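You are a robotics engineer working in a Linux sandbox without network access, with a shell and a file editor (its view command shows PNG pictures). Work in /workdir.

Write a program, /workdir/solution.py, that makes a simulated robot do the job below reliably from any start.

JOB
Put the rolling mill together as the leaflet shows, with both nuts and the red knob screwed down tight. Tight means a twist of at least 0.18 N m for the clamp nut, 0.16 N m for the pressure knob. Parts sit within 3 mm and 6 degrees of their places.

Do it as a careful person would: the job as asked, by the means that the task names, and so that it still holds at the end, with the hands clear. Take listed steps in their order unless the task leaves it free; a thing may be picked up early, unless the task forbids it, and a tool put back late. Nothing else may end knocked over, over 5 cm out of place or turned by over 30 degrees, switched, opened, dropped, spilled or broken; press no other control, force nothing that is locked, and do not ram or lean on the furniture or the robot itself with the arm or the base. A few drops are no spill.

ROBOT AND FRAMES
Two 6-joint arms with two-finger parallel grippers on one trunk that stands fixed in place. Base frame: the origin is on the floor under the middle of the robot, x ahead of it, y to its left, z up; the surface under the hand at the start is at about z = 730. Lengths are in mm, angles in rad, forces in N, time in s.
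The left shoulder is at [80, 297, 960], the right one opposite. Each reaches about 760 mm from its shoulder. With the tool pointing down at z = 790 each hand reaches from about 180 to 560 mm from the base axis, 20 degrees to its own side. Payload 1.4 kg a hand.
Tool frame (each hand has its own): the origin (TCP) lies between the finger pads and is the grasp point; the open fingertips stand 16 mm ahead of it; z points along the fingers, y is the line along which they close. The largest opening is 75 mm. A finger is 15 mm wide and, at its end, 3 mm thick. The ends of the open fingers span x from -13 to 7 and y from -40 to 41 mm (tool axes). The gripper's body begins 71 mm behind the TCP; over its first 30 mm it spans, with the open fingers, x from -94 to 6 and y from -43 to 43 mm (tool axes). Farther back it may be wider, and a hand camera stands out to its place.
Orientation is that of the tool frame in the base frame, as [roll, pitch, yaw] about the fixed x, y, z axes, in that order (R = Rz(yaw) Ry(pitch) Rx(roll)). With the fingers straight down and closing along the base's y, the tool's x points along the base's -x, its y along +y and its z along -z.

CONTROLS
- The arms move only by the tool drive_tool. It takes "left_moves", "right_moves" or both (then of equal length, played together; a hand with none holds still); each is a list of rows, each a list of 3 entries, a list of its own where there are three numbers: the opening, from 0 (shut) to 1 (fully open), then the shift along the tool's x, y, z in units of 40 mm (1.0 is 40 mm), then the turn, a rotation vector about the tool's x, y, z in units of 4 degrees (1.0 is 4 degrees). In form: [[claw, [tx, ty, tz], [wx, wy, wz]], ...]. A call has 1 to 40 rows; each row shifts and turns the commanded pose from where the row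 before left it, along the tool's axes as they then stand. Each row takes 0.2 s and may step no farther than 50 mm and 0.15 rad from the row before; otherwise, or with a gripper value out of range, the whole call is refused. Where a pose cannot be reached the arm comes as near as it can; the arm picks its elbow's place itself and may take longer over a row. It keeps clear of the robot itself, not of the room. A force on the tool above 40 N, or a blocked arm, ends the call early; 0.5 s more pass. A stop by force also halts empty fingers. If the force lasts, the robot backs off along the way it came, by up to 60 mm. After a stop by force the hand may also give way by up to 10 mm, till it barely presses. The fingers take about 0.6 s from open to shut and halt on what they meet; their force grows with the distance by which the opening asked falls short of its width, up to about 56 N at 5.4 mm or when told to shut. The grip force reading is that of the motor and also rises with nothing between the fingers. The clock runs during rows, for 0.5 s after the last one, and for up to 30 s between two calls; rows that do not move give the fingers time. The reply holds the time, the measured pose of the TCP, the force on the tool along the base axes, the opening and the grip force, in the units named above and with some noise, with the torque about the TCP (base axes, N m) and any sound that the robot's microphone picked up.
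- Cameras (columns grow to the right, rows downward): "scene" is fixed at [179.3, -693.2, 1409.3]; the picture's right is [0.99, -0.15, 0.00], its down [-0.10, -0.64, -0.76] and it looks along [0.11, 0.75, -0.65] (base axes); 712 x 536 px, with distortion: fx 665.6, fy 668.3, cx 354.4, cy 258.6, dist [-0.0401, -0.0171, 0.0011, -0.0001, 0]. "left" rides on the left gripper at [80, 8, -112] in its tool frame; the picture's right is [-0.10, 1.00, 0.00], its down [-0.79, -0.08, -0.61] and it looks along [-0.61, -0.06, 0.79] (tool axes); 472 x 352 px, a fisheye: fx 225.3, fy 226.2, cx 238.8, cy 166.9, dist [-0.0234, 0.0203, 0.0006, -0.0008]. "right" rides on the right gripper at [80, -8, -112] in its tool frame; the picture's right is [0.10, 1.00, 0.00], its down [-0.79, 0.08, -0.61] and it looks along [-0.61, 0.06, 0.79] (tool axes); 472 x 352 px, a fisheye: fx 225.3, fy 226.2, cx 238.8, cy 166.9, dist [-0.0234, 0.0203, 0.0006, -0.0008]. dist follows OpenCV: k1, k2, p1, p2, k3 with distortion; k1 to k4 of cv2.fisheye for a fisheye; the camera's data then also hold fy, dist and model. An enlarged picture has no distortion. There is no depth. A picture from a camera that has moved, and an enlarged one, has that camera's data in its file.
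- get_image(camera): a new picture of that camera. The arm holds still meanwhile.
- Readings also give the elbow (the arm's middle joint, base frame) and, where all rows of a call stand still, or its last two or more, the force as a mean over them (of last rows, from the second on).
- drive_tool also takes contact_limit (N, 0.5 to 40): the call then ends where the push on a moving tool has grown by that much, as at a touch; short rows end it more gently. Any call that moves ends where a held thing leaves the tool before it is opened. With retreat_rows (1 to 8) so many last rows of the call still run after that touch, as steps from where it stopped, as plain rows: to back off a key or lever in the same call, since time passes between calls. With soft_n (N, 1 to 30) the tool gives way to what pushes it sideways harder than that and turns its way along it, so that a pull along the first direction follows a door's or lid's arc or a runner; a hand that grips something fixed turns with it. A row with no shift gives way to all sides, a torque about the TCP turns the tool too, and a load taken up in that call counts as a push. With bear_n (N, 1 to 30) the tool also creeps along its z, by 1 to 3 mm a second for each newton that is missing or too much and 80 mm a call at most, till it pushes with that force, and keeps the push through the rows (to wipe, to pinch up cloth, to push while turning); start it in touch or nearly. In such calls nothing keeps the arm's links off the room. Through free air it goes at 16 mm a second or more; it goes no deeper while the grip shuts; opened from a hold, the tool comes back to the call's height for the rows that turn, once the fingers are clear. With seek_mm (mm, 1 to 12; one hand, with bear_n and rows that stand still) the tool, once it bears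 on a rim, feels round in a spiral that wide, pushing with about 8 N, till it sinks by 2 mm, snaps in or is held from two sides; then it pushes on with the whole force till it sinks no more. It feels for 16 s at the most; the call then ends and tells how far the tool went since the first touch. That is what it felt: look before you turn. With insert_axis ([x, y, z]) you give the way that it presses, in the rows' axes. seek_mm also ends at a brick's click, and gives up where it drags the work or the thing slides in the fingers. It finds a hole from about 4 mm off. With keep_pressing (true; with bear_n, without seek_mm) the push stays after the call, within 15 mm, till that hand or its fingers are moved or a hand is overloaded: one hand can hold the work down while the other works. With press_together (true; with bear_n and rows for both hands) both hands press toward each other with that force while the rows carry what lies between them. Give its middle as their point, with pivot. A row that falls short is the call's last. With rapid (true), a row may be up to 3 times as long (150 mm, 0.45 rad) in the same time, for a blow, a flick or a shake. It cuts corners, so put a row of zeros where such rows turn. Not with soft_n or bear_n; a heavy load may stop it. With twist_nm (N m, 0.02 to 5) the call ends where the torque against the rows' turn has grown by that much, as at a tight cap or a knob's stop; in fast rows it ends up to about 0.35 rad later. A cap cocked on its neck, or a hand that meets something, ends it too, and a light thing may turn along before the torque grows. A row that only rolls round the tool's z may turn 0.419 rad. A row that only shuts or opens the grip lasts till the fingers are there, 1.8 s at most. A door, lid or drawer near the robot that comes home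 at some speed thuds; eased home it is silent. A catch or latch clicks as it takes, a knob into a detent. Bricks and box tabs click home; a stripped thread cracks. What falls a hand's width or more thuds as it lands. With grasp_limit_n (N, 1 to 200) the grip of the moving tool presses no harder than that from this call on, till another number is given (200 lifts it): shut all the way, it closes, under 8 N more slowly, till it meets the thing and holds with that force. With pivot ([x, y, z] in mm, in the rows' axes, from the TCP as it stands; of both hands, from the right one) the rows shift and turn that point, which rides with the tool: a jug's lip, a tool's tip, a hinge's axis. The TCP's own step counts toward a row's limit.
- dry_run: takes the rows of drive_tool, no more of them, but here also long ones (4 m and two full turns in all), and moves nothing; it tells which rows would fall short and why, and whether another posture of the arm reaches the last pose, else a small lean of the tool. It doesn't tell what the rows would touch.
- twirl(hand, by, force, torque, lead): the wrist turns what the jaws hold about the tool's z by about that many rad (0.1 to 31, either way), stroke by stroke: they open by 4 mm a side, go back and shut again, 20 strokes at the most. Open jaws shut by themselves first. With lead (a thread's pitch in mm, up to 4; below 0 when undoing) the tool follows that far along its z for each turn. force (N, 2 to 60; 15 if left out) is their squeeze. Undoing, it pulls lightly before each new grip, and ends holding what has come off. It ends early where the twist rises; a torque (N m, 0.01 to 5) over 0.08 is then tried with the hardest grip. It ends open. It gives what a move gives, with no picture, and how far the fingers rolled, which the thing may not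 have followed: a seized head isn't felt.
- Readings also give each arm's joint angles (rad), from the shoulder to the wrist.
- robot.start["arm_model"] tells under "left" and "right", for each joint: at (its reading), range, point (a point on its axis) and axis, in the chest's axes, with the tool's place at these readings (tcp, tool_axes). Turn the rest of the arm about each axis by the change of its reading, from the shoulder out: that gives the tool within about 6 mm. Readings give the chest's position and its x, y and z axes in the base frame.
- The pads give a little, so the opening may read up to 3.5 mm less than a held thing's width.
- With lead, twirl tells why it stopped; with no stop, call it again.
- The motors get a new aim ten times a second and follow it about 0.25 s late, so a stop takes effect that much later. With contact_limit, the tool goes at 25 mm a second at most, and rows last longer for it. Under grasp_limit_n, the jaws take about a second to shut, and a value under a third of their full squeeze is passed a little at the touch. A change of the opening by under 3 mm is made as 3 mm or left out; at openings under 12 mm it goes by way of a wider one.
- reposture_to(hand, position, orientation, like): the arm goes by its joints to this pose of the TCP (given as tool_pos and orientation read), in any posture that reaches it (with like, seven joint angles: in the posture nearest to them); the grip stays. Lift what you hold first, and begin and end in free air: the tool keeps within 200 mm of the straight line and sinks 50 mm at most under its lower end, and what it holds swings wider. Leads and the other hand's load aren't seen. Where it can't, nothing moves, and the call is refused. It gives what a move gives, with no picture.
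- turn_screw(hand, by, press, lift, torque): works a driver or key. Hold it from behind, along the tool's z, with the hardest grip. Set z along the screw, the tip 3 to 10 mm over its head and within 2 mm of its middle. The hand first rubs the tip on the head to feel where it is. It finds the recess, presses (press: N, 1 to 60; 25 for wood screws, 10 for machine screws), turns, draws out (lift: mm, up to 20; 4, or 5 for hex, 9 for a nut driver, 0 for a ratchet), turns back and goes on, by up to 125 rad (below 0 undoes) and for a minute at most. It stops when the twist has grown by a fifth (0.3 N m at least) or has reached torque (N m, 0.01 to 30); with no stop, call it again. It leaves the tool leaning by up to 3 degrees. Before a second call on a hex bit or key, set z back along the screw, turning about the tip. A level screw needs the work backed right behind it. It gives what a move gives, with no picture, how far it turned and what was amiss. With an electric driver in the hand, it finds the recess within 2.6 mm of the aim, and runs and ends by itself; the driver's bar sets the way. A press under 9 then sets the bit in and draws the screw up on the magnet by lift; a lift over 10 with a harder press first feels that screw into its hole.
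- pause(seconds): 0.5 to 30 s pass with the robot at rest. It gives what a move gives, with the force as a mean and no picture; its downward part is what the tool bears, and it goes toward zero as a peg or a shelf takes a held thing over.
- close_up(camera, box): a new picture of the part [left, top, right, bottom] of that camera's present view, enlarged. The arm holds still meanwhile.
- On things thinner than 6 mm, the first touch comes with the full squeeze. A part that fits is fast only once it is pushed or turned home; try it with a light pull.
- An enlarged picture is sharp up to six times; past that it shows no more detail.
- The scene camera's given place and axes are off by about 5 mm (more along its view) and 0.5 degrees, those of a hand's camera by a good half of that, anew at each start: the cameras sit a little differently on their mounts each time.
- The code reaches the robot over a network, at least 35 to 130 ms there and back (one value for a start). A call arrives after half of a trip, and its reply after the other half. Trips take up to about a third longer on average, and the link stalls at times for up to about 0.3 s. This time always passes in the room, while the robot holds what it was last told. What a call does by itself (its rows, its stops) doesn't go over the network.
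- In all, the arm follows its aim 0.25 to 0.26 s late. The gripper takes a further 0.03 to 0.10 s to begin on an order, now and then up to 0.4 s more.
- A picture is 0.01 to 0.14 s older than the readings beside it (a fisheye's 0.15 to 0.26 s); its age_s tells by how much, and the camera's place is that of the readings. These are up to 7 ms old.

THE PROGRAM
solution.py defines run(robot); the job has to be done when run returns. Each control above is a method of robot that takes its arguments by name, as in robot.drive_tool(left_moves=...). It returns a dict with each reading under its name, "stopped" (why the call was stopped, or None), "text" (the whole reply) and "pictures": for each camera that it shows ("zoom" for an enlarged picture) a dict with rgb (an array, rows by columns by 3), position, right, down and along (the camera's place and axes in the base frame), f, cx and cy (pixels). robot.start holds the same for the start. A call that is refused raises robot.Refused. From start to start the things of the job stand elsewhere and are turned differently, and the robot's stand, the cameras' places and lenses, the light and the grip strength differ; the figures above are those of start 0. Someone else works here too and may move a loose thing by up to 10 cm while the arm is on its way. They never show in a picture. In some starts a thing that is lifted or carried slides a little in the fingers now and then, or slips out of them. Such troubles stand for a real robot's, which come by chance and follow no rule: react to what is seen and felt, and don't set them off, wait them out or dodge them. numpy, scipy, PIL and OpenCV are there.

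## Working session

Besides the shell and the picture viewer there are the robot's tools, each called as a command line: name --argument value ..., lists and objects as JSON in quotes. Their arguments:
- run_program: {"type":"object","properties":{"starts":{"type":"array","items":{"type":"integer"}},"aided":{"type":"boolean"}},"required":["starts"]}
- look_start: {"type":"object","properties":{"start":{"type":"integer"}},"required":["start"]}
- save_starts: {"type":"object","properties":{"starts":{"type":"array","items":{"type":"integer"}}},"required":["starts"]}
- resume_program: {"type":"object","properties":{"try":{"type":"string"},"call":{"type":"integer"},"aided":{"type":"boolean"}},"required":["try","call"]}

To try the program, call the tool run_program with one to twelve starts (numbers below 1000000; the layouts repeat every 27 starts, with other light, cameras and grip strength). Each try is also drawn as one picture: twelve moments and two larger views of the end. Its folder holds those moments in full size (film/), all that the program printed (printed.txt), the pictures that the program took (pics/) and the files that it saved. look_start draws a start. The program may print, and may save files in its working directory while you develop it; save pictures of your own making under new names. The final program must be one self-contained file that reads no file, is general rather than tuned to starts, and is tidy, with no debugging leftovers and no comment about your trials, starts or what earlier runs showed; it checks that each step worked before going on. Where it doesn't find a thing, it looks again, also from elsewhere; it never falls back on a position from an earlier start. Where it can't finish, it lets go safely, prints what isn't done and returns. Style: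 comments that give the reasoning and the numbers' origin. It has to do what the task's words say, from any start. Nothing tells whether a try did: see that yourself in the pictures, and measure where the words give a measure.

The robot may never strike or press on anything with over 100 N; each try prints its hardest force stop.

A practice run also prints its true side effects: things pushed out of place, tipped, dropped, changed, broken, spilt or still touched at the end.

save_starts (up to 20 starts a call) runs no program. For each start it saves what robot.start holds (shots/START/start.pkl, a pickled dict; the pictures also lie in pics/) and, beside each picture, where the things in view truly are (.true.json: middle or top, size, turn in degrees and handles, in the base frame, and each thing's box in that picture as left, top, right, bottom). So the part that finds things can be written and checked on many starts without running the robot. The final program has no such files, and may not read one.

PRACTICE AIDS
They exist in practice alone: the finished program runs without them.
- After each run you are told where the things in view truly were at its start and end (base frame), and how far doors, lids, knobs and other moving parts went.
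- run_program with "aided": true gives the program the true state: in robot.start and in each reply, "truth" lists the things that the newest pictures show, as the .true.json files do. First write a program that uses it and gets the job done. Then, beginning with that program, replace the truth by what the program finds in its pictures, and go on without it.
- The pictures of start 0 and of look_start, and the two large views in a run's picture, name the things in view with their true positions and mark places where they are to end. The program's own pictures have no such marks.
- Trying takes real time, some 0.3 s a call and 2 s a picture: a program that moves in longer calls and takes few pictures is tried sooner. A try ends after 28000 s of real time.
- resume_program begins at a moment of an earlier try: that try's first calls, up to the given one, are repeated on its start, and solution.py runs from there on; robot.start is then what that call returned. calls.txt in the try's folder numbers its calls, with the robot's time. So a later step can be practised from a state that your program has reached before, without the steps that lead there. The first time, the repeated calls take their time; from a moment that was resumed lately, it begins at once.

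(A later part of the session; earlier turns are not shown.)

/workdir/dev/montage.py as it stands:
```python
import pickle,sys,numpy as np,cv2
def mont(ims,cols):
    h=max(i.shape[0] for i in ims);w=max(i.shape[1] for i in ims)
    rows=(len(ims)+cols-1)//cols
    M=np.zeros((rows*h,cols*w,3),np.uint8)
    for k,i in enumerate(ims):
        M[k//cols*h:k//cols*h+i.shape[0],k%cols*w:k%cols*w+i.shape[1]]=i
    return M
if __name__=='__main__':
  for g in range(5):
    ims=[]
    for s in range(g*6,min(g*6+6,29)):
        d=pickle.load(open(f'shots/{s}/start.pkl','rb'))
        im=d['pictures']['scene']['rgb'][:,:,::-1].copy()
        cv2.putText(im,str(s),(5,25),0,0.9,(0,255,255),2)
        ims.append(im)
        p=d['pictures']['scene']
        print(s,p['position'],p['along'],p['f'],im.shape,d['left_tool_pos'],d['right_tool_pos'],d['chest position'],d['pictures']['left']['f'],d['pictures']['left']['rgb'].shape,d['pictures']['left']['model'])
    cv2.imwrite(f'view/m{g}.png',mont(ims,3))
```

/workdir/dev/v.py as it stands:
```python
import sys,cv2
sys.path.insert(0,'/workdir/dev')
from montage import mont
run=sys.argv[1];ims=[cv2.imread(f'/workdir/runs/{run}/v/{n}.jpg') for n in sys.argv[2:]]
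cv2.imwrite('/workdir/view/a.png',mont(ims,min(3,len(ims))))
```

```bash
cd /workdir && cat src/c_parts.py
```

```text
# ----------------------------------------------------------------------------------------------
# The kit, measured from close-up pictures.  Each part is drawn as it sits in the finished mill:
# x toward the back, y along the rollers toward the hand wheel, z up.
# ----------------------------------------------------------------------------------------------

BOTH = (-1, 1)


def frame_shape():
    """Origin on the mat, midway between the four posts."""
    pieces = [box(-69.7, 49.3, -91.5, 59.5, 0, 12)]
    for sy in BOTH:
        pieces.append(box(-13.5, 13.5, sy * 35.1, sy * 52.9, 12, 40))
        post = np.vstack([box(13.5, 28.9, 35.1, 52.9, 12, 119.3), box(15.3, 27.1, 36.9, 51.1, 12, 122)])
        pieces += [post * [sx, sy, 1] for sx in BOTH]
        pieces.append(lathe([(2.95, 122), (2.95, 146.7), (2, 147.8)], at=(-sy * 21.25, sy * 44, 0), sides=18))
    pieces += walls(-60.3, -37.7, -11.3, 11.3, 12, 28.2, 3.9) + walls(-30.7, 30.7, -90.8, -53.3, 12, 20.2, 2.9)
    label = np.array([[-61.9, -74.9, 12], [-47.8, -74.9, 12], [-47.8, -34.8, 12], [-61.9, -34.8, 12]])
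    return Shape(pieces, [(label, Z)], step=2.5)


def block_shape(height):
    """H-shaped from above, with a U groove whose centre is 6.8 mm under the top."""
    top = height / 2
    groove = [(6.25 * math.sin(a), top - 6.8 - 6.25 * math.cos(a)) for a in np.radians(np.arange(0, 91, 18))]
    groove += [(6.25, top - 2), (8.2, top)]
    pieces = [box(-13, 13, -12.05, 12.05, -top, groove[0][1])]
    for s in BOTH:
        pieces += [prism([(s * a[0], a[1]), (s * b[0], b[1]), (s * 13, a[1]), (s * 13, b[1])], -12.05, 12.05)
                   for a, b in zip(groove, groove[1:])]
        pieces += [box(s * 13, s * 17.9, sy * 9.45, sy * 12.05, -top, top) for sy in BOTH]
    return Shape(pieces, step=1.2)


def roller_shape(long_ends):
    pieces = [lathe([(16.6, -30.3), (17, -29.9), (17, 29.9), (16.6, 30.3)], 1)]
    pieces += [lathe([(6, s * 30.3), (6, s * 57.2)], 1, sides=18) for s in BOTH]
    pieces += [lathe([(5, s * 57.2), (5, s * 77.9), (3.5, s * 79.7)], 1, sides=18) for s in long_ends]
    return Shape(pieces, step=2)


def yoke_shape():
    pieces = [box(-12.9, 12.9, -54, 54, -1.3, 13)]
    for s in BOTH:
        pieces += [box(-17.9, 17.9, s * 54, s * 56.6, -13, 13), box(-12.9, 12.9, s * 35.6, s * 54, -13, -1.3)]
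    return Shape(pieces, step=2)


def gear_shape():
    tooth = prism([(14.6, -1.55), (14.6, 1.55), (18.6, -0.78), (18.6, 0.78)], -7.05, 7.05)
    pieces = [lathe([(15.1, -7.05), (15.1, 7.05)], 1, sides=22)] + [tooth @ rot_y(k * 360 / 22).T for k in range(22)]
    return Shape(pieces, [circle(6.25, s * 7.05 * Y, s * Y) for s in BOTH], step=2.4)


def guard_shape():
    pieces = [box(-25.9, 25.9, -14, 14, 48, 50.7), box(-25.9, 25.9, -14, -11.6, -50.7, 48)]
    return Shape(pieces + [box(s * 25.9, s * 23.5, -11.6, 14, -50.7, 48) for s in BOTH], step=2.5)


def wheel_shape():
    pieces = [lathe([(34.1, -5.1), (35.4, -3), (35.4, 3), (34.1, 5.1)], 1, sides=36)]
    pieces += [lathe([(11, s * 5.1), (11, s * 9.9)], 1) for s in BOTH]
    return Shape(pieces, [circle(5.35, s * 9.9 * Y, s * Y) for s in BOTH], step=2)


def rest_shape():
    peg = np.vstack([box(-5.9, 5.9, -5.9, 5.9, -30.5, 21.9), box(-4.9, 4.9, -4.9, 4.9, -32, 21.9)])
    lips = [box(-16.9, 16.9, s * 27.9, s * 25.5, 26.3, 32.2) for s in BOTH]
    return Shape([peg, box(-16.9, 16.9, -27.9, 27.9, 21.9, 26.3)] + lips, step=2)


def bridge_shape():
    holes = [circle(6.3, 5 * Z, Z)] + [circle(4.3, (-s * 21.25, s * 44, 5), Z) for s in BOTH]
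    return Shape([box(-29, 29, -53, 53, -5, 5)], holes, step=2)


def nut_shape():
    pieces = [lathe([(11.13, -3.44), (12.09, -2.48), (12.09, 6.63), (11.13, 7.59)]), lathe([(7.49, -7.59), (7.49, -3.44)])]
    return Shape(pieces, [circle(3.7, s * 7.59 * Z, s * Z) for s in BOTH], step=1.2)


def knob_shape():
    return Shape([lathe([(16, 11.7), (18, 13.7), (18, 24.85), (15.35, 26.55)], sides=8),
                  lathe([(6.05, -10.4), (6.05, 11.7)], sides=18), lathe([(9, -14.55), (9, -10.4)], sides=18),
                  lathe([(3.75, -26.75), (4.95, -25.55), (4.95, -14.55)], sides=18)])


HALF_TURN = rot_z(180)


class Kind:
    """A sort of part.  downs are the ways it can lie, spans (direction, width) the ways it can be gripped;
    a flip about z, or any turn about an axis, may leave it looking the same.  It is only set down in the first
    steady ways of lying, and grips are tried grip_step degrees apart."""

    def __init__(self, name, shape, colour, grams, downs, spans, flip=True, axis=None, steady=9, grip_step=15):
        self.steady, self.grip_step = steady, grip_step
        self.name, self.shape, self.colour, self.grams, self.spans, self.axis = name, shape, colour, grams, spans, axis
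        self.flips = [np.eye(3), HALF_TURN] if flip else [np.eye(3)]
        spins = [np.eye(3)] if axis is None else [rot(axis * a) for a in np.radians(range(0, 360, 15))]
        self.twins = np.array([pose(flip @ spin) for flip in self.flips for spin in spins])
        self.rests = [self.resting(swing(down, -Z)) for down in downs]

    def resting(self, R, at=(0, 0, 0)):
        """The pose with this orientation whose lowest point is level with a place."""
        return pose(R, np.asarray(at) - Z * (self.shape.hull @ R[2]).min())

    def slants(self, T, degrees):
        """Poses on the mat that are tipped from T toward either end of each of the part's axes."""
        hinges = [np.cross(Z, axis) for axis in T[:3, :3].T if abs(axis[2]) < 0.9]
        return [self.resting(rot(unit(hinge) * math.radians(s * degrees)) @ T[:3, :3], T[:3, 3] * [1, 1, 0])
                for hinge in hinges for s in BOTH]

    def nearest(self, T, reference):
        """Of the poses that look the same as T, the one that is turned least from the reference."""
        R = nearest_rotation(reference[:3, :3])
        options = [T[:3, :3] @ F for F in self.flips]
        if self.axis is not None:
            options = [swing(R @ self.axis, option @ self.axis) @ R for option in options]
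        return pose(max(options, key=lambda option: (option * R).sum()), T[:3, 3])

    def gap(self, T, reference):
        return gap(self.nearest(T, reference), reference)

    def period(self, rest):
        """Degrees of turn about the upright after which a lying part looks the same."""
        return next(p for p in (1, 180, 360) if self.gap(pose(rot_z(p)) @ rest, rest)[1] < 0.1 or p == 360)

    def lies(self):
        """Every way of lying on a level top, in steps that move no corner by more than 5 mm."""
        found = []
        for rest in self.rests:
            period = self.period(rest)
            steps = math.ceil(math.radians(period) * self.shape.radius / 5)
            found += [pose(rot_z(period * k / steps)) @ rest for k in range(steps)]
        return found


def block_kind(name, height, grams):
    return Kind(name, block_shape(height), 'yellow', grams, (-Z, Z, Y, X), [(Y, 24.1), (X, 35.8), (Z, height)])


SHORT_BLOCK, TALL_BLOCK = block_kind('short bearing block', 19, 125), block_kind('tall bearing block', 34, 210)
PLAIN_ROLLER = Kind('plain roller', roller_shape(BOTH), 'grey', 560, [-Z], [(X, 34)], axis=Y)
DIMPLED_ROLLER = Kind('dimpled roller', roller_shape([-1]), 'dark', 570, [-Z], [(X, 34)], flip=False, axis=Y)
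YOKE = Kind('pressure yoke', yoke_shape(), 'grey', 480, (-Z, Z, X, Y), [(X, 25.8), (Z, 26)])
GEAR = Kind('steel gear', gear_shape(), 'grey', 100, (-Z, Y), [(X, 37.2), (Y, 14.1)], axis=Y)
GUARD = Kind('gear guard', guard_shape(), 'yellow', 60, (-Z, -Y, Y, X, Z), [(X, 51.8), (Y, 28)], flip=False)
WHEEL = Kind('hand wheel', wheel_shape(), 'dark', 150, (Y, -Z), [(X, 70.8), (Y, 10.2)], axis=Y, steady=1)
# Between the mill and the robot there may be room for the hand within only 10 degrees.
REST = Kind('feed rest', rest_shape(), 'grey', 130, (-Z, Z, (1, 0, -0.22), (0, 1, -0.43)), [(Y, 55.8), (X, 33.8)], grip_step=7.5)
BRIDGE = Kind('bridge plate', bridge_shape(), 'green', 480, [-Z], [(X, 58)])
NUT = Kind('clamp nut', nut_shape(), 'grey', 40, (-Z, Z, X, (1, 0, 1), (1, 0, -1)), [(X, 24.2), (Z, 15.2)],
           flip=False, axis=Z, steady=3)
KNOB = Kind('pressure knob', knob_shape(), 'red', 60, ((0.883, 0.366, -0.293), Z), [(X, 36)], flip=False, axis=Z)
# The middle of the head that is turned, and the squeeze (N) under which the pads slip on it at about 0.5 N m.
NUT.head, NUT.squeeze, KNOB.head, KNOB.squeeze = 3.0, 200, 19.5, 200
NUT.pitch, KNOB.pitch, TURNS = 1.0, 1.5, 6.2      # mm a turn, and turns from where a thread catches to where it is tight


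class Seat:
    """A part's place, and the way out of it as offsets (mm); the part goes in by that way backward.
    slide is how far it may be left to sink in its guides where the hand cannot follow it down;
    lean is by how many degrees it is tipped toward the gear side, about its foot, until it comes down."""

    def __init__(self, kind, place, way, slide=0, lean=0, twist=None):
        self.kind, self.T, self.way, self.slide, self.twist = kind, pose(p=place), np.array(way, float), slide, twist
        self.lean = turned(np.eye(4), rot_x(lean), place + kind.shape.low * Z)
        self.part = None


def leaflet_steps():
    """The seats in the leaflet's order.  Heights add up from the frame's sills (40) and the parts' sizes;
    each way passes 7 mm clear of where the part enters its guides, and ends clear of the studs (148)."""
    def up(*heights):
        return [h * Z for h in heights]

    return [
        *(Seat(SHORT_BLOCK, (0, s * 44, 49.5), up(89, 124), slide=24) for s in BOTH),
        Seat(PLAIN_ROLLER, (0, 0, 52), up(26, 94, 124), slide=12),
        *(Seat(TALL_BLOCK, (0, s * 44, 76), up(70, 105), slide=12) for s in BOTH),
        Seat(DIMPLED_ROLLER, (0, 0, 86), up(26, 60, 90), slide=6),
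        Seat(YOKE, (0, 0, 106), up(36, 70)),
        *(Seat(GEAR, (0, -64.5, z), [(0, -29, 0), (0, -42, 40)]) for z in (52, 86)),
        # Upright, the guard's top would pass the yoke by only 1.4 mm.
        Seat(GUARD, (0, -72, 62.7), [(0, 0, 17), (0, -34, 17), (0, -45, 38)], lean=4),
        Seat(WHEEL, (0, 67.7, 52), [(0, 29, 0), (0, 42, 40)]),
        Seat(REST, (-49, 0, 42.7), [(0, 0, 24), (-20, 0, 49)], slide=12),
        Seat(BRIDGE, (0, 0, 127), up(33, 58)),
        *(Seat(NUT, (-s * 21.25, s * 44, 146), up(16, 41), twist=0.18) for s in BOTH),
        Seat(KNOB, (0, 0, 156), up(10, 45), twist=0.16)]


KIT = [seat.kind for seat in leaflet_steps()]
```

```bash
cd /workdir && cat dev/lg.sh; dev/lg.sh 032_start51 914 985 'SAG' | cut -c1-170
```

```text
#!/bin/sh
# lg.sh RUN FROM TO [grep -v pattern]: log between call numbers
awk -v a=$2 -v b=$3 '{n=substr($1,2)+0} n>=a && n<=b' /workdir/runs/$1/log.txt | grep -v "${4:-SAG}" | sed 's/array//g; s/  */ /g; s/\[ /[/g; s/ \]/]/g' | cut -c1-${W:-170} | uniq
c914 fit #384 0.85 199.68 [-3.8 -2.1 -2.4 -0.2 0.2 -0.]
c914 measure 0.85 199.68 [-0. 0.1 -6.8 0. -0.1 0.] -0.15
c914 STEP 14 clamp nut real 4114 cpu 361 sim 2183 {'drive_tool': 3070, 'close_up': 460}
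c916 REPLY reposture_to None []
c920 inspect #385
c920 inspect #386
c920 found [-39. -395. -1.] 31.79 [('clamp nut', ([-39., -395., -1.]), ([-0., -0., 1.]))] 4128
c920 route clamp nut r tilt30 x[-0.1 -0.9 0.5] w24+22 s0 @[-39. -395. 10.] > r tilt30 x[0.8 -0.2 0.5] w24+16 s0 @[-21. 44. 158.]
c922 fit #387 0.85 186.24 [-0.3 0.7 0.2 -0. -0.2 0.]
c924 fit #388 0.84 176.94 [-0. -1.6 0.1 -0. -0. 0.]
c924 near [1.9 1.1 0.3]
c926 fit #389 0.87 195.40 [0.3 0. -0.5 -0.6 0.2 0.]
c926 near [0. 1.8 0.4]
c927 width 22.90 24.20
c930 fit #390 0.92 184.43 [-0.1 0.4 0.7 0.2 -0.7 0.]
c932 fit #391 0.90 185.51 [-0. -0. 0.2 -0.3 0.1 0.]
c933 bearing #392 0.73 211.77 [0.9 1.2 2.4 0.3 0.1 -0.]
c936 fit #393 0.93 185.52 [-0. -0. 0. -0. 0. -0.]
c937 bearing #394 0.53 147.07 [1.5 1.5 -0.2 -0.6 0.2 0.2]
c937 lined up [-2.3 -3.1 -0.3 0.3 -0.2 -0.1] [-0.3 -2.3 -3.3 -0.1 1.1 0.1]
c939 fit #395 0.92 185.55 [-0. -0. 0. -0.4 0.1 -0.]
c940 bearing #396 0.45 122.15 [-0.4 -2.6 -1.4 -0.6 -0.4 -0.6]
c940 lined up [1. 1.1 5.4 0.4 0.3 0.6] [-0.2 -0.6 -2.9 -0.4 0.8 0.3]
c942 fit #397 0.93 185.54 [-0. -0. -0. -0. -0.1 -0.]
c943 bearing #398 0.58 106.82 [-0.9 0.3 -1.4 -0.5 0.1 0.2]
c943 lined up [0.2 -1. 2.6 0.8 0.1 -0.2] [0.1 0.1 -2.6 -0.5 -0.9 0.4]
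c944 advance 18.58 [3. 0.3 12.4 0.3 -1.7 -0.2]
c946 advance 18.58 [3.7 1.5 13.2 0.9 -1.8 -0.3]
c948 advance 18.58 [1.6 3.2 13.2 1. -1.5 0.3]
c949 advance 18.58 [4.7 4.5 8.7 1. -3.1 -0.]
c949 jam [5.3 4.7 8.7 1. -3.1 -0.]
c952 fit #399 0.92 185.59 [-0. 0. 0.1 0.1 0.3 -0.]
c953 bearing #400 0.49 156.15 [0.3 -0. 0.2 -0.4 0.1 0.]
c953 lined up [-2.1 -1.5 -1.8 -0. 0.2 0.1] [-0.5 0.2 -5.5 32.8 14.1 -3.3]
c955 fit #401 0.93 186.68 [-0. 0. -0. -0. 0. 0.]
c956 bearing #402 0.55 119.41 [0.7 0.1 -0.5 0.3 0.1 0.5]
c956 lined up [-0.7 1.5 2.8 -0.1 0. -0.3] [-0.3 1.3 -4.1 -0.5 -0.8 -1.1]
c958 fit #403 0.93 186.65 [-0. 0. 0.1 0. -0.2 0.]
c959 bearing #404 0.44 151.65 [0.1 1.8 0.2 -0.5 0.6 0.]
c959 lined up [-1.2 -1.8 1.4 0.4 -1.1 -0.] [-0.6 0.4 -1.9 -0.9 0.8 -1.2]
c961 fit #405 0.93 186.64 [0. 0. 0.1 0.1 -0. 0.]
c962 bearing #406 0.47 119.00 [0.4 -2. -0.6 0.2 -0.1 -0.1]
c962 lined up [0. 2.2 -0.6 -0.3 -0. -0.1] [-0.7 -0.7 -2.5 -0. 2.3 -0.5]
c963 advance 15.36 [2.5 1.9 14.4 0.9 -1.7 -0.3]
c965 advance 15.36 [4.4 2.6 8.9 0.4 -2. -0.]
c967 advance 15.36 [2.2 3.8 10.5 1.2 -1.4 0.2]
c968 advance 15.36 [4.5 4.2 9.6 1.4 -2.7 -0.1]
c968 jam [5. 4.5 9.6 1.4 -2.7 -0.1]
c971 fit #407 0.91 184.72 [-0. 0. 0.1 0.2 0.7 -0.]
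c972 bearing #408 0.56 117.34 [-0.6 1.1 -1.8 0.3 -0.2 0.6]
c972 lined up [1. -0.3 0.3 -0.1 1. -0.6] [-0. 1.2 -10.2 5.1 2.3 -1.]
c974 fit #409 0.92 183.63 [-0. -0. 0. -0.2 0.1 0.]
c975 bearing #410 0.58 125.94 [-0.1 0.3 -0.8 -0.1 0.2 0.1]
c975 lined up [0.1 0.8 2.2 0.2 -0. -0.1] [0.3 1.2 -8.7 5.1 1.2 -1.1]
c976 advance 18.17 [4.3 0.9 15.3 -0.2 -2.5 -0.4]
c978 advance 18.17 [3.4 4.3 12.4 1.3 -1.9 -0.]
c980 advance 18.17 [3.6 4.3 13. 1.4 -1.5 0.1]
c981 advance 18.17 [5.5 4.2 11.7 1.8 -3.2 -0.]
c981 jam [5.5 3.3 11.7 1.8 -3.2 -0.]
c984 fit #411 0.93 183.68 [-0. 0. 0.1 0. 0.3 0.]
c985 bearing #412 0.53 117.51 [0.4 -0.9 -0.7 -0.5 0.2 0.1]
c985 lined up [-1.5 0.4 3.5 0.6 0. -0.1] [-1.1 0. -0.1 -1.9 1.7 2.2]
```

```bash
cd /workdir && sed -n 95,283p src/d_robot.py
```

```text
    balls += [(-44, 0, z, 33, 0) for z in (-115, -135, -155)]
    balls += [(x, 0, -122, 10, 0) for x in np.arange(-5, 70, 12)] + [(84, y, -118, 22, 0) for y in (-7, 7)]
    return np.array(balls, float)


FINGERS = {side: Shape(finger_pieces(side), step=50) for side in BOTH}
SKIN = gripper_skin()


def gripper_balls(opening):
    return SKIN[:, :3] + np.outer(SKIN[:, 4], Y * opening / 2), SKIN[:, 3]


class Setback(Exception):
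    """Something did not go as planned; the step is thought over and tried again."""


class Arm:
    """One arm with its camera.  Poses are in the mill's frame, joint angles are as the motors read them."""

    def __init__(self, robot, name):
        self.robot, self.name, self.side = robot, name, 1 if name == 'left' else -1
        self.note(robot.start)
        self.aim, self.aim_known = self.reading, True       # rows build on the commanded pose
        self.lens = robot.start['pictures'][name]
        self.given_mount = inv(self.reading) @ camera_pose(self.lens)
        self.base, self.offsets, self.mount = np.eye(4), np.zeros(6), self.given_mount
        self.asked_opening, self.sag = FULL_OPENING, EMPTY_SAG
        self.held, self.way_out, self.partner = None, [], None

    def note(self, reply):
        roll, pitch, yaw = reply[self.name + '_orientation']
        self.reading = pose(rot(Z * yaw) @ rot(Y * pitch) @ rot(X * roll), reply[self.name + '_tool_pos'])
        self.q = backward(self.reading, self.side)
        self.opening, self.reply = reply[self.name + '_width'], reply

    def tool(self, q=None):
        return self.base @ forward((self.q if q is None else q) + self.offsets, self.side)[0]

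    def reach(self, T):
        return backward(inv(self.base) @ T, self.side) - self.offsets

    def link_balls(self, q):
        """Centres and radii of balls that cover the upper arm, the forearm and the wrist."""
        elbow, pitch, wrist = forward(q + self.offsets, self.side)[1]
        shoulder = np.array([60, 300 * self.side, 960])
        back = unit((wrist - shoulder) * [1, 1, 0])
        back -= (back @ (pitch - wrist)) * (pitch - wrist) / WRIST_LINK ** 2
        centres = np.vstack([np.linspace(shoulder, elbow, 5)[1:], np.linspace(elbow, pitch, 7)[1:],
                             wrist + np.outer([0, 45], unit(back))])
        return apply(self.base, centres), np.array([50, 50, 50, 65, 60, 50, 45, 45, 45, 48, 40, 38])

    def own_clearance(self, q, opening):
        """Gap between the hand and what the robot keeps it out of, as dry_run shows it: the bench, and 65 mm round
        the arm's foot and upper arm.  It reckons with a stouter gripper body, and with the command, which leads by some mm."""
        (T, joints), (centres, radii) = forward(q, self.side), gripper_balls(opening)
        centres, radii = apply(T, np.vstack([centres, (-88, 0, -87), (0, 0, -87)])), np.r_[radii, 22, 22]
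        shoulder = np.array([60, 300 * self.side, 960])
        spine = [*np.linspace(shoulder - 100 * Z, shoulder, 4), *np.linspace(shoulder, joints[0], 8)]
        return (np.minimum(cdist(centres, spine).min(1) - 65, BENCH.distance(centres) - 8) - radii).min()

    # -- moving

    def drive(self, commands, **options):
        """Sends joint commands, one for each 0.2 s.  The robot rounds rows to two decimals; so does this."""
        rows = []
        for goal in forward(np.array(commands), self.side)[0]:
            distance, angle = gap(self.aim, goal)
            for left in range(max(1, math.ceil(distance / 48), math.ceil(angle / 8.2)), 0, -1):
                step = inv(self.aim) @ between(self.aim, goal, 1 / left)
                shift, turn = np.round(step[:3, 3] / 40, 2), np.round(np.degrees(rotvec(step[:3, :3])) / 4, 2)
                self.aim = self.aim @ pose(rot(np.radians(4 * turn)), 40 * shift)
                rows.append([self.asked_opening / FULL_OPENING, shift.tolist(), turn.tolist()])
        for first in range(0, len(rows), 40):
            self.note(self.robot.drive_tool(**{self.name + '_moves': rows[first:first + 40]}, **options))
            if self.reply['stopped'] or 'out of reach' in self.reply['text']:
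                # A call that is cut short leaves both arms' commands near their readings, but not just on them.
                for arm in (self.partner, self):
                    arm.note(self.reply)
                    arm.aim, arm.aim_known = arm.reading, False
                raise Setback(f'the {self.name} arm was stopped: {self.reply["stopped"] or "out of reach"}')

    def regain_aim(self):
        """In free air: a move to a pose given outright makes the commanded pose known again."""
        if not self.aim_known:
            self.partner.drive([self.partner.q])            # so it is no matter whether its command is reset as well
            T = forward(np.clip(self.q + self.lead(self.q), LIMITS[0] + 0.02, LIMITS[1] - 0.02), self.side)[0]
            angles = [math.atan2(T[2, 1], T[2, 2]), -math.asin(T[2, 0]), math.atan2(T[1, 0], T[0, 0])]
            self.note(self.robot.reposture_to(hand=self.name, position=T[:3, 3].tolist(), orientation=angles,
                                              like=self.reply[self.name + '_joint angles']))
            self.aim, self.aim_known = T, True

    def follow(self, path, rest=3, **options):
        """Runs along joint angles; each joint's command leads by what its friction holds it back.

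        The wrist takes about a second to catch up, so some rows of rest follow before anything is looked at."""
        path = np.vstack([self.q, path])
        k = np.arange(1, len(path))
        trend = path[np.minimum(k + 1, len(path) - 1)] - path[np.maximum(k - 3, 0)]
        commands = path[1:] + [self.lead(q) for q in path[1:]] + FRICTION * np.clip(trend / 0.004, -1, 1)
        self.drive(np.clip([*commands, *[commands[-1]] * rest], LIMITS[0] + 0.005, LIMITS[1] - 0.005), **options)

    def twist(self, path, torque):
        """Runs along joint angles with a turning thing in the hand; True if that stopped it with this torque."""
        try:
            self.follow(path, 0, twist_nm=torque)
        except Setback as stop:
            if 'torque grew' not in str(stop):
                raise
        return bool(self.reply['stopped'])

    def line(self, goal, step=8.0, partly=False):
        """Joint angles along the straight way to a tool pose, step mm (or step / 3 degrees) apart."""
        start = self.tool()
        distance, angle = gap(start, goal)
        n = max(2, math.ceil(max(distance, 3 * angle) / step))
        path = np.vstack([self.q, self.reach(np.array([between(start, goal, k / n) for k in range(1, n + 1)]))])
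        possible = np.cumprod((joint_room(path[1:]) > -0.02) & (abs(np.diff(path, axis=0)).max(1) < 0.5)).sum()
        if possible < n and not partly:
            raise Setback(f'the {self.name} arm cannot follow a straight line there')
        return path[1:possible + 1] if possible else path[:1]

    def glide(self, goal, step=8.0, rest=3):
        self.follow(self.line(goal, step), rest)

    def settle(self, goal, swings=6, size=1.8):
        """Comes to rest within about 1 mm of a pose, where plain moves stick up to 10 mm off.

        The joints swing about the goal with fading strokes, so friction cannot hold them to one side.
        What error stays is sag, and is allowed for from then on."""
        q = self.shake(goal, swings, size)
        note('SAG', self.name, self.held and self.held.kind.name, (q * 1000).round().tolist(), ((self.lead(q) + q - self.q) * 1000).round(1).tolist())
        self.sag = np.clip(self.sag + (0.7 if joint_distance(q, self.q) > 5 else 0.3) * (q - self.q), -0.03, 0.03)

    def shake(self, goal, swings=5, size=1.8):
        q, n = self.line(goal)[-1], 4 * swings
        wave = np.r_[0, np.linspace(size, 0.7, n) * np.sin(np.arange(1, n + 1) * np.pi / 2), 0]
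        # Neighbouring joints swing against each other, which keeps the tool's own swing small.
        self.drive(q + self.lead(q) + np.outer(wave, FRICTION * [1, 1, -1, -1, -1, 1]))
        return q

    def jaws(self, opening, rows=4, **options):
        """Sets the opening (mm) with the arm at rest and its springs slack."""
        self.asked_opening = float(np.clip(opening, 0, FULL_OPENING))
        self.sag = EMPTY_SAG
        self.drive([self.q + self.sag] * rows, **options)

    def lead(self, q):
        """How far the command must lead the joints against their sag and the weight of what is held."""
        if self.held is None:
            return self.sag
        height = (self.tool(q + np.vstack([np.zeros(6), 1e-4 * np.eye(6)])) @ self.held.grip)[:, 2, 3]
        return self.sag + (height[1:] - height[0]) / 1e-4 * 9.81e-6 * self.held.kind.grams / SPRING

    # -- seeing

    def camera(self, q=None):
        return self.tool(q) @ self.mount

    def blockers(self, T=None):
        T = self.tool() if T is None else T
        return [(GRIPPER_BODY, T)] + [(FINGERS[s], T @ pose(p=Y * s * self.opening / 2)) for s in BOTH]

    def fisheye(self, points, q=None):
        """Where points fall in the camera's plain picture (its small distortion does not matter here)."""
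        x = apply(inv(self.camera(q)), points)
        sideways = norm(x[:, :2], axis=1, keepdims=True) + 1e-9
        return self.lens['f'] * np.arctan2(sideways, x[:, 2:]) * x[:, :2] / sideways + [self.lens['cx'], self.lens['cy']]

    def look(self, points, widest=300):
        """An enlarged picture that just holds the points."""
        pixels = self.fisheye(np.asarray(points))
        size = np.array(self.lens['rgb'].shape[1::-1])
        low, high = np.clip(pixels.min(0), 0, size - 1), np.clip(pixels.max(0), 0, size - 1)
        half = np.clip((high - low) / 2, 30, widest / 2)
        middle = np.clip((low + high) / 2, half, size - 1 - half)
        corners = np.r_[middle - half, middle + half].round().astype(int).tolist()
        picture = self.robot.close_up(camera=self.name, box=corners)['pictures']['zoom']
        view = View(picture)
        view.q, view.opening = backward(view.T @ inv(self.given_mount), self.side), self.opening
        self.q = view.q
        self.place_view(view)
        return view

    def place_view(self, view):
        """Gives a view the pose that the present calibration says it was taken from."""
        T = self.tool(view.q)
        view.T = T @ self.mount
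        view.blockers = [(GRIPPER_BODY, T)] + [(FINGERS[s], T @ pose(p=Y * s * view.opening / 2)) for s in BOTH]
```

```bash
cd /workdir && python dev/v.py 032_start51 397 398 405 406 409 410
```

```text
(no output)
```

View /workdir/view/a.png

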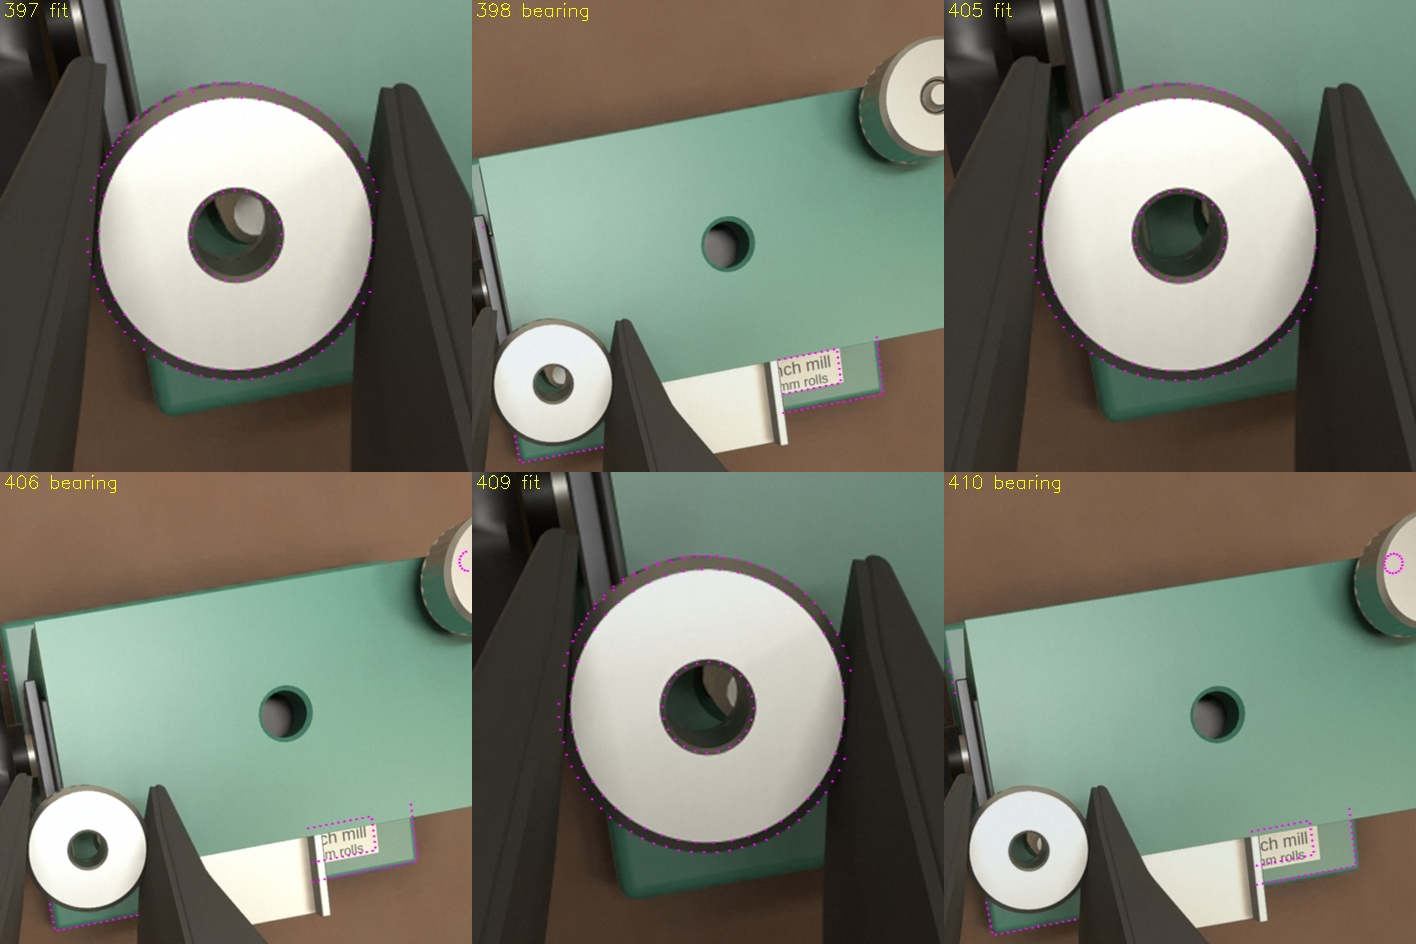

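```bash
cd /workdir && dev/lg.sh 032_start51 1038 1160 'SAG\|fit #' | cut -c1-110 | awk 'NR<24 || NR>70'; echo; dev/lg.sh 032_start38 1085 1160 'SAG' | cut -c1-150
```

```text
c1038 advance 18.99 [-2.3 2.1 16.5 0.5 -2.5 0.2]
c1038 jam [-3. 2.8 16.5 0.5 -2.5 0.2]
c1039 SETBACK the clamp nut does not go in
c1042 route clamp nut hand > r tilt31 x[-0.2 0.8 0.5] w24+16 s0 @[-21. 44. 157.]
c1046 bearing #436 0.75 90.77 [2.1 -2.3 0.7 -0.2 0. -0.3]
c1050 bearing #438 0.61 24.70 [-0.3 0.2 0. 0. -0. 0.1]
c1050 lined up [-3.5 -8.8 -8.9 0.1 4. -0.9] [-3.8 3.6 2.2 4.2 2.4 -4.2]
c1053 bearing #440 0.45 21.57 [0.3 -0.1 -0.1 -0. 0. -0.]
c1053 lined up [-3.2 -7.4 -8.6 -0.6 1.5 -0.6] [2.8 -4. -4.6 -11. 0.1 -3.6]
c1056 bearing #442 0.56 142.26 [-3.9 2.5 2. -0.8 -0.3 -0.3]
c1056 lined up [6.6 -3.7 -0.7 0.7 -0.8 0.2] [2.3 -4. -3.9 -8.2 2.4 -2.8]
c1059 bearing #444 0.79 49.39 [3.6 -1.8 -0. -0.1 0. 0.1]
c1059 lined up [0. 3.3 0.7 0.7 -1.4 0.2] [0.8 -5.2 -2.3 -6.4 1.8 -2.2]
c1060 advance 16.73 [1.9 0.9 8. 0.9 -0.7 -0.2]
c1062 advance 16.73 [1.9 3.9 8.3 1.7 -0.4 0.1]
c1064 advance 16.73 [-0.7 4.4 4.8 1.2 -0.1 0.4]
c1065 advance 16.73 [3.6 6.9 4.6 3. -1.3 0.2]
c1065 jam [3.8 7.5 4.6 3. -1.3 0.2]
c1069 bearing #446 0.84 53.33 [3. -1.3 -0.7 0.2 -0. 0.5]
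c1069 lined up [0.2 1.3 1.6 -0.6 0. 0.] [0.3 -4.8 -2.1 -4.6 0.9 -1.1]
c1072 bearing #448 0.49 66.72 [1.3 0.4 1. -0.2 -0. -0.4]
c1072 lined up [-1.7 -1.5 -4.2 -1.1 1.3 0.4] [0.1 -6.3 -3. -2.9 1.9 -0.6]
c1075 bearing #450 0.49 43.75 [-0. 0.2 -0.3 -0. 0. 0.]
c1142 advance 16.88 [1.2 1.4 1.5 0.8 0.1 -0.7]
c1144 bearing #470 0.58 47.54 [3.2 -1.1 -0.2 -0. 0. -0.]
c1144 end [1.2 1.5 1.5 0.8 0.1 -0.7]
c1148 bearing #471 0.57 52.44 [5.2 0.6 -1. 0.2 0. -0.]
c1149 measure 0.93 201.23 [4.8 1.6 3.8 1.2 -1.7 0.] 2.61
c1151 bearing #473 0.73 214.63 [1.5 2. 2.2 0.3 -0.4 0.2]
c1152 measure 0.86 191.78 [0.1 -0.1 -0.1 -0.1 0. 0.] -0.30
c1152 arc left 200 15.00
c1155 REPLY reposture_to None []
c1159 near [0.4 1.4 0.3]

c1085 fit #428 0.87 202.12 [-2.2 1.1 2.5 -0.1 0.3 -0.]
c1085 measure 0.87 202.12 [-0. -0.3 -5.7 -0.1 0.1 0.] -1.45
c1085 STEP 15 pressure knob real 4539 cpu 325 sim 2501 {'drive_tool': 3536, 'close_up': 484, 'reposture_to': 2}
c1087 REPLY reposture_to None []
c1091 inspect #429
c1091 inspect #430
c1091 found [-6. -130. 13.] 48.77 [('pressure knob', ([-7., -134., 13.]), ([-0.9, -0.3, 0.3]))] 4552
c1091 route pressure knob r tilt42 x[-0.6 -0.5 -0.7] w36+22 s0 @[-22. -150. 25.] > r tilt30 x[-0.2 0.8 0.5] w36+16 s0 @[1. -4. 181.]
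c1093 fit #431 0.69 273.98 [-2.2 -1.8 0.5 -1.2 0.8 -1.]
c1095 fit #432 0.68 260.96 [0.1 2.2 -0.1 0.1 -0.2 -0.2]
c1095 near [0.4 1.5 0.8]
c1097 fit #433 0.69 265.90 [-0.5 0.1 0.6 0.4 -0.2 0.4]
c1097 near [0.7 0.5 1.1]
c1098 width 35.30 36
c1101 fit #434 0.70 265.80 [0.1 0.2 -0.2 -0.1 0.5 0.6]
c1103 fit #435 0.71 265.75 [0.5 0.6 0.2 1.5 -1.3 -0.]
c1104 bearing #436 0.71 105.46 [-1. -0.3 0.6 0.2 0.1 -0.2]
c1107 fit #437 0.70 266.00 [0.5 -0.5 -0.3 -1.2 -1.2 0.]
c1108 bearing #438 0.80 118.73 [1.3 1.3 0.4 0.1 -0.3 -0.1]
c1108 lined up [-0.6 -1.5 -2. -1.1 -0.5 0.] [-0.1 -2.2 -4. -0.4 -0.8 0.4]
c1110 fit #439 0.70 265.26 [-0.9 1. 0.5 2.6 2.4 0.]
c1111 bearing #440 0.79 47.36 [-0.9 -0.7 -2.2 0.2 -0.1 -0.1]
c1111 lined up [-1.6 2.5 1.7 2.2 2. 0.1] [-1.1 -0.3 -4.3 0.7 2.1 1.5]
c1113 fit #441 0.71 265.75 [0.3 -0.8 -0.3 -1.9 -0.7 0.]
c1114 bearing #442 0.80 63.03 [0.1 -0.2 -1.4 0.1 -0.2 0.]
c1114 lined up [-0.1 -1. -0.3 -1.5 -0. -0.] [-0.4 -1.2 -5.6 1.3 0.2 1.3]
c1116 fit #443 0.71 265.74 [-0.2 -0.2 -0.1 -0.4 0.4 -0.]
c1117 bearing #444 0.69 65.34 [0.1 -2.7 -1.7 0. -0.2 -0.1]
c1117 lined up [-1.6 1.5 -0.5 -1. 0.9 0.3] [-1.1 -1.7 -5.5 -0.3 3.6 1.7]
c1118 advance 9.52 [-1.4 0.5 6.8 0.7 0.1 0.2]
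c1120 advance 9.52 [1.4 0.7 2.9 0.8 -0.1 -0.3]
c1121 advance 9.52 [2. 1.4 3. 1. -0.4 -0.7]
c1122 advance 9.52 [1.9 1.7 2.9 1.3 -0.4 -0.6]
c1122 jam [2.1 2.3 2.9 1.3 -0.4 -0.6]
c1125 fit #445 0.70 265.19 [-0.1 0.8 0.2 2.2 0.4 0.]
c1126 bearing #446 0.84 58.15 [-0.6 0.5 -1.6 0.1 -0.2 -0.]
c1126 lined up [0.5 3.8 0.8 2.5 0.1 0.3] [-1.6 -1.6 -5. 1. 3.1 1.1]
c1128 fit #447 0.70 265.79 [0.6 -0.8 -0.3 -1.8 -1.6 -0.]
c1129 bearing #448 0.83 65.67 [-1. 1.2 -1.3 0.1 -0.2 0.1]
c1129 lined up [2.8 -1.9 0.9 -1.4 -1.1 -0.1] [-0.8 -2.9 -4.3 0.8 0.7 0.5]
c1131 fit #449 0.71 265.31 [-0.3 0.8 0.2 1.9 0.6 -0.]
c1132 bearing #450 0.87 52.56 [-0. -0.6 -1.4 0. -0.2 -0.1]
c1132 lined up [-0.5 1.2 -1.3 1.6 0.6 0.] [-1. -3.4 -3.8 0.5 2.9 0.5]
c1134 fit #451 0.69 265.75 [0.3 -0.6 -0.1 -1.5 -0.6 0.]
c1135 bearing #452 0.82 60.33 [-0.6 0.4 -1.4 0.1 -0.2 0.]
c1135 lined up [1.3 -0.8 0.8 -1.1 -0.1 -0.3] [-0.3 -3.7 -4.5 1.3 0.5 1.3]
c1136 advance 10.89 [1.1 0. 8.6 1.5 0.1 -0.2]
c1138 advance 10.89 [0.4 2.8 8.3 1.2 -0.7 0.1]
c1140 advance 10.89 [3.5 0.5 5.8 0.7 -0.9 -0.4]
c1141 advance 10.89 [3.8 1.8 5.4 1.6 -1. -0.7]
c1141 jam [4.3 2.5 5.4 1.6 -1. -0.7]
c1144 fit #453 0.71 265.19 [-0.5 0.8 -0. 1.6 1.1 0.]
c1145 bearing #454 0.47 94.47 [1.1 -1.2 -0.3 -0. -0.1 -0.2]
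c1145 lined up [-1.4 3.9 2.2 2.2 1.2 0.2] [0. -3.9 -2.7 0.1 -1.6 0.5]
c1147 fit #455 0.69 265.44 [0.1 -0.4 -0.1 -1. -0.2 -0.]
c1148 bearing #456 0.58 123.20 [-0.5 0.5 1.5 0.2 0.1 0.1]
c1148 lined up [2.5 0.5 1.6 -0.7 -0.7 -0.1] [0.2 -3.4 -0.3 -0.3 -2.5 0.3]
c1150 fit #457 0.70 265.50 [0.3 0.1 -0. 0.1 -0.7 0.]
c1151 bearing #458 0.84 60.63 [0.1 -0.3 -1.7 0.1 -0.2 -0.1]
c1151 lined up [0.6 -0.6 1.3 -0.4 -0.7 0.2] [0.1 -2.2 -1.3 -8.8 -0.6 -8.1]
c1152 advance 11.35 [-0.1 1.5 8.5 1.2 -0.4 -0.1]
c1154 advance 11.35 [0.4 2.5 8.6 1.2 -0.8 0.1]
c1156 advance 11.35 [0.3 3.5 8.6 1.5 -0.7 0.4]
c1157 advance 11.35 [0. 4.9 8.4 2.8 -0.3 -0.2]
c1157 jam [-0.5 4.8 8.6 2.8 -0.3 -0.2]
c1160 fit #459 0.70 265.44 [-0.2 0.1 0.1 0.1 0.5 0.]
```

```bash
cd /workdir && dev/lg.sh 032_start68 239 312 'SAG' | cut -c1-170; echo ...; dev/lg.sh 032_start68 369 415 'SAG\|fit #' | cut -c1-130
```

```text
c239 fit #87 0.91 188.25 [-0.9 -0.3 0.6 -0.1 -0.5 -1.]
c239 measure 0.91 188.25 [-0.1 -0.3 0.3 -0.1 -0.5 -1.] -0.85
c239 STEP 4 tall bearing block real 1112 cpu 115 sim 577 {'drive_tool': 701, 'close_up': 135}
c244 inspect #88
c244 inspect #89
c244 found [83. 94. 27.] 45.47 [('tall bearing block', ([87., 88., 17.]), ([-0., 0., 1.]))] 1129
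c244 route tall bearing block l tilt45 x[-0.1 0.7 -0.7] w24+22 s0 @[87. 92. 33.] > l tilt45 x[-0.7 0. -0.7] w24+16 s0 @[-4. 44. 92.]
c246 fit #90 0.89 385.06 [1.9 3.7 3.2 -0.4 -1. 0.6]
c248 fit #91 0.91 420.90 [-0.6 -2.8 -0.2 0. -0.1 -0.1]
c248 near [0.9 1.2 1.5]
c250 fit #92 0.85 417.76 [-0.2 -0.7 -0.3 0.6 0. 0.3]
c250 near [7.9 0.8 3.]
c252 fit #93 0.80 403.43 [0.8 0.6 0.3 -0.5 -0.2 1.8]
c252 near [4.6 1.4 1.5]
c254 fit #94 0.83 237.20 [0.4 0.9 0.1 -0.2 0.3 -2.2]
c254 near [4. 3.1 5.8]
c254 SETBACK the hand did not get round the tall bearing block
c259 inspect #95
c259 inspect #96
c259 found [90. 90. 20.] 45.47 [('tall bearing block', ([88., 90., 17.]), ([0., -0., 1.]))] 1163
c259 route tall bearing block l tilt45 x[-0.1 0.7 -0.7] w24+22 s0 @[85. 110. 29.] > l tilt45 x[-0.7 0. -0.7] w24+16 s0 @[-20. 44. 87.]
c261 fit #97 0.88 396.25 [2. 1.9 2.9 0.1 -0.4 0.3]
c263 fit #98 0.85 378.04 [-0.5 -3.8 -0.2 -0.8 0.1 -0.2]
c263 near [6.2 4.8 5.7]
c265 fit #99 0.85 388.50 [0.9 1.2 0.3 -0.1 -0.1 0.5]
c265 near [3.1 2. 3.4]
c267 fit #100 0.83 308.73 [-1. -1.2 -0.3 -0.5 0.1 -0.4]
c267 near [5.5 0.7 1.6]
c269 fit #101 0.76 221.41 [0.4 1.2 0.6 0.5 0. 0.2]
c269 near [1.1 0. 3.2]
c271 fit #102 0.80 212.00 [0.2 1.6 -0.3 -0.2 -0. 0.2]
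c271 near [0.6 1.3 2.2]
c272 width 24.30 24.10
c275 fit #103 0.91 354.80 [-0.9 -1. -0.3 0.6 -0.1 -3.5]
c277 fit #104 0.89 353.37 [-0.4 0.7 0.2 -0.1 -0.3 1.7]
c278 bearing #105 0.64 707.27 [1.1 -0.1 1. 0.2 -0. -0.]
c281 fit #106 0.91 345.75 [0. -1.1 -0. -0. 0. -3.7]
c282 bearing #107 0.63 928.06 [0.7 0.4 0.8 0. -0.2 0.2]
c282 lined up [0.6 -1.7 0.9 -0.2 -0. -3.9] [0.3 -0.3 -3.9 39.8 -33.7 19.1]
c284 fit #108 0.89 344.40 [0. -0. 0. -0. -0.1 -0.]
c285 bearing #109 0.64 978.19 [0.8 1.7 0. 0. 0.1 0.3]
c285 lined up [0.7 -4.5 3.8 -0.6 -0.6 -0.4] [0.8 0.6 -2.1 1. 0.2 -0.4]
c287 fit #110 0.89 347.17 [-0.2 0. -0. -0. 0.2 0.1]
c288 bearing #111 0.63 923.64 [-1.4 -2.1 -0.1 -0. -0.1 -0.4]
c288 lined up [1.4 0.6 0.9 -0.3 0.1 0.5] [1.3 0.8 -2.4 2.3 0.6 -0.9]
c290 fit #112 0.89 347.14 [0.1 0. 0. -0. -0. 0.1]
c291 bearing #113 0.62 944.47 [1.2 1.7 0. -0.1 0. 0.3]
c291 lined up [-0.7 -2.3 0.7 0.1 0.1 -0.3] [1.4 0.7 -0.9 0.5 0.9 -0.4]
c292 advance 17.00 [-0.6 -1. 8.6 -0.1 -0.5 -0.3]
c294 advance 17.00 [-0.3 -1.3 8.6 -0.5 -0.8 -0.4]
c296 advance 17.00 [4.5 -1.8 9.1 -1. -1.5 0.4]
c297 advance 17.00 [9.1 -3.3 8.4 -1.3 -3.1 0.7]
c297 jam [9.6 -3.3 63.1 -1.3 -3.1 0.7]
c300 fit #114 0.89 347.47 [-0.2 -0. -0.1 -0.1 0.5 -0.1]
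c301 bearing #115 0.60 914.89 [-0.3 -0.6 0.2 0.1 0. -0.2]
c301 lined up [0.2 2.2 -1.3 -0. 0.4 0.3] [0.9 0.6 -2.5 2.4 0.5 0.4]
c303 fit #116 0.90 347.12 [0.1 -0. 0.1 0. -0.6 -0.]
c304 bearing #117 0.62 931.76 [-0.1 -0.4 -0. 0. -0.1 -0.1]
c304 lined up [-0.8 -0.3 -1.1 -0. -0.2 -0.1] [1.3 -0. -1.8 0.5 1.8 -0.3]
c305 advance 17.00 [1.7 -0.2 10.7 -0.6 -1.1 0.2]
c307 advance 17.00 [4.4 -3.1 10.8 -1.1 -1.5 0.3]
c309 advance 17.00 [4.2 -2.4 10.5 -0.8 -1.8 0.3]
c310 advance 17.00 [9.4 -4.1 10.2 -1.4 -3.4 0.5]
c310 jam [10. -4.2 63.1 -1.4 -3.4 0.5]
...
c369 SETBACK the tall bearing block does not go in
c372 route tall bearing block hand > l tilt45 x[-0.7 -0.1 -0.7] w24+22 s0 @[32. 280. 27.]
c376 lined up [0.8 0.3 2.3 -0. 0.7 1.1] [0.6 -3.2 -1.2 -0.2 -0.8 0.8]
c377 advance 10.53 [0.6 -0.1 3.1 -0.1 -0.2 0.]
c378 advance 10.53 [2.2 -0.7 1.6 -0.3 -0.5 -0.1]
c382 route tall bearing block l tilt31 x[-0.9 -0.1 -0.5] w24+22 s0 @[61. 281. 36.] > l tilt30 x[-0.9 0. -0.5] w24+16 s12 @[11. 44.
c386 near [1.9 0.3 1.1]
c388 near [0.4 0.9 1.4]
c389 width 24.00 24.10
c395 bearing #145 0.64 1016.67 [2.3 0.5 2.1 0.4 -0.4 -0.1]
c399 bearing #147 0.58 1063.95 [0.5 0.9 0.1 0.1 0. 0.1]
c399 lined up [0.3 -1.3 5.1 -0.4 -0.4 -0.] [-0.2 5.5 -3.2 -0.3 1.3 -0.5]
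c402 bearing #149 0.61 1043.53 [-0.2 -0.2 -0.3 -0.1 -0.1 0.]
c402 lined up [2.5 -1.3 5.5 -0.5 -1.4 -0.1] [-0.4 13. -4.7 4.6 2.1 1.]
c405 bearing #151 0.60 1106.99 [-0.4 -0.7 0.4 0.1 0.1 -0.1]
c405 lined up [-0.2 1. -2.5 0.2 -0. 0.1] [-0.1 11.9 -5.2 5. 1.6 1.3]
c406 advance 17.00 [-0.6 0.7 4.5 -0. -0.1 0.]
c408 advance 17.00 [-0.7 -1.2 1.4 0.2 0.1 -0.1]
c409 advance 55.51 [-0.6 0.4 -1.6 0.3 0.3 -0.]
c411 bearing #153 0.55 1584.86 [-0.1 1.1 -0.7 0.2 0. 0.2]
c411 end [-0.4 -0.1 -0.7 0. 0.2 -0.2]
c414 bearing #154 0.56 1444.07 [-1.5 -0.8 0.5 -0. 0.1 -0.1]
c415 measure 0.84 168.79 [-0.2 0.1 -0.1 -0.5 -0.4 -0.4] -1.13
c415 STEP 5 dimpled roller real 2259 cpu 144 sim 1042 {'drive_tool': 1738, 'close_up': 212}
```

```bash
cd /workdir && python dev/v.py 032_start68 94 102 103 116 117 151
```

```text
(no output)
```

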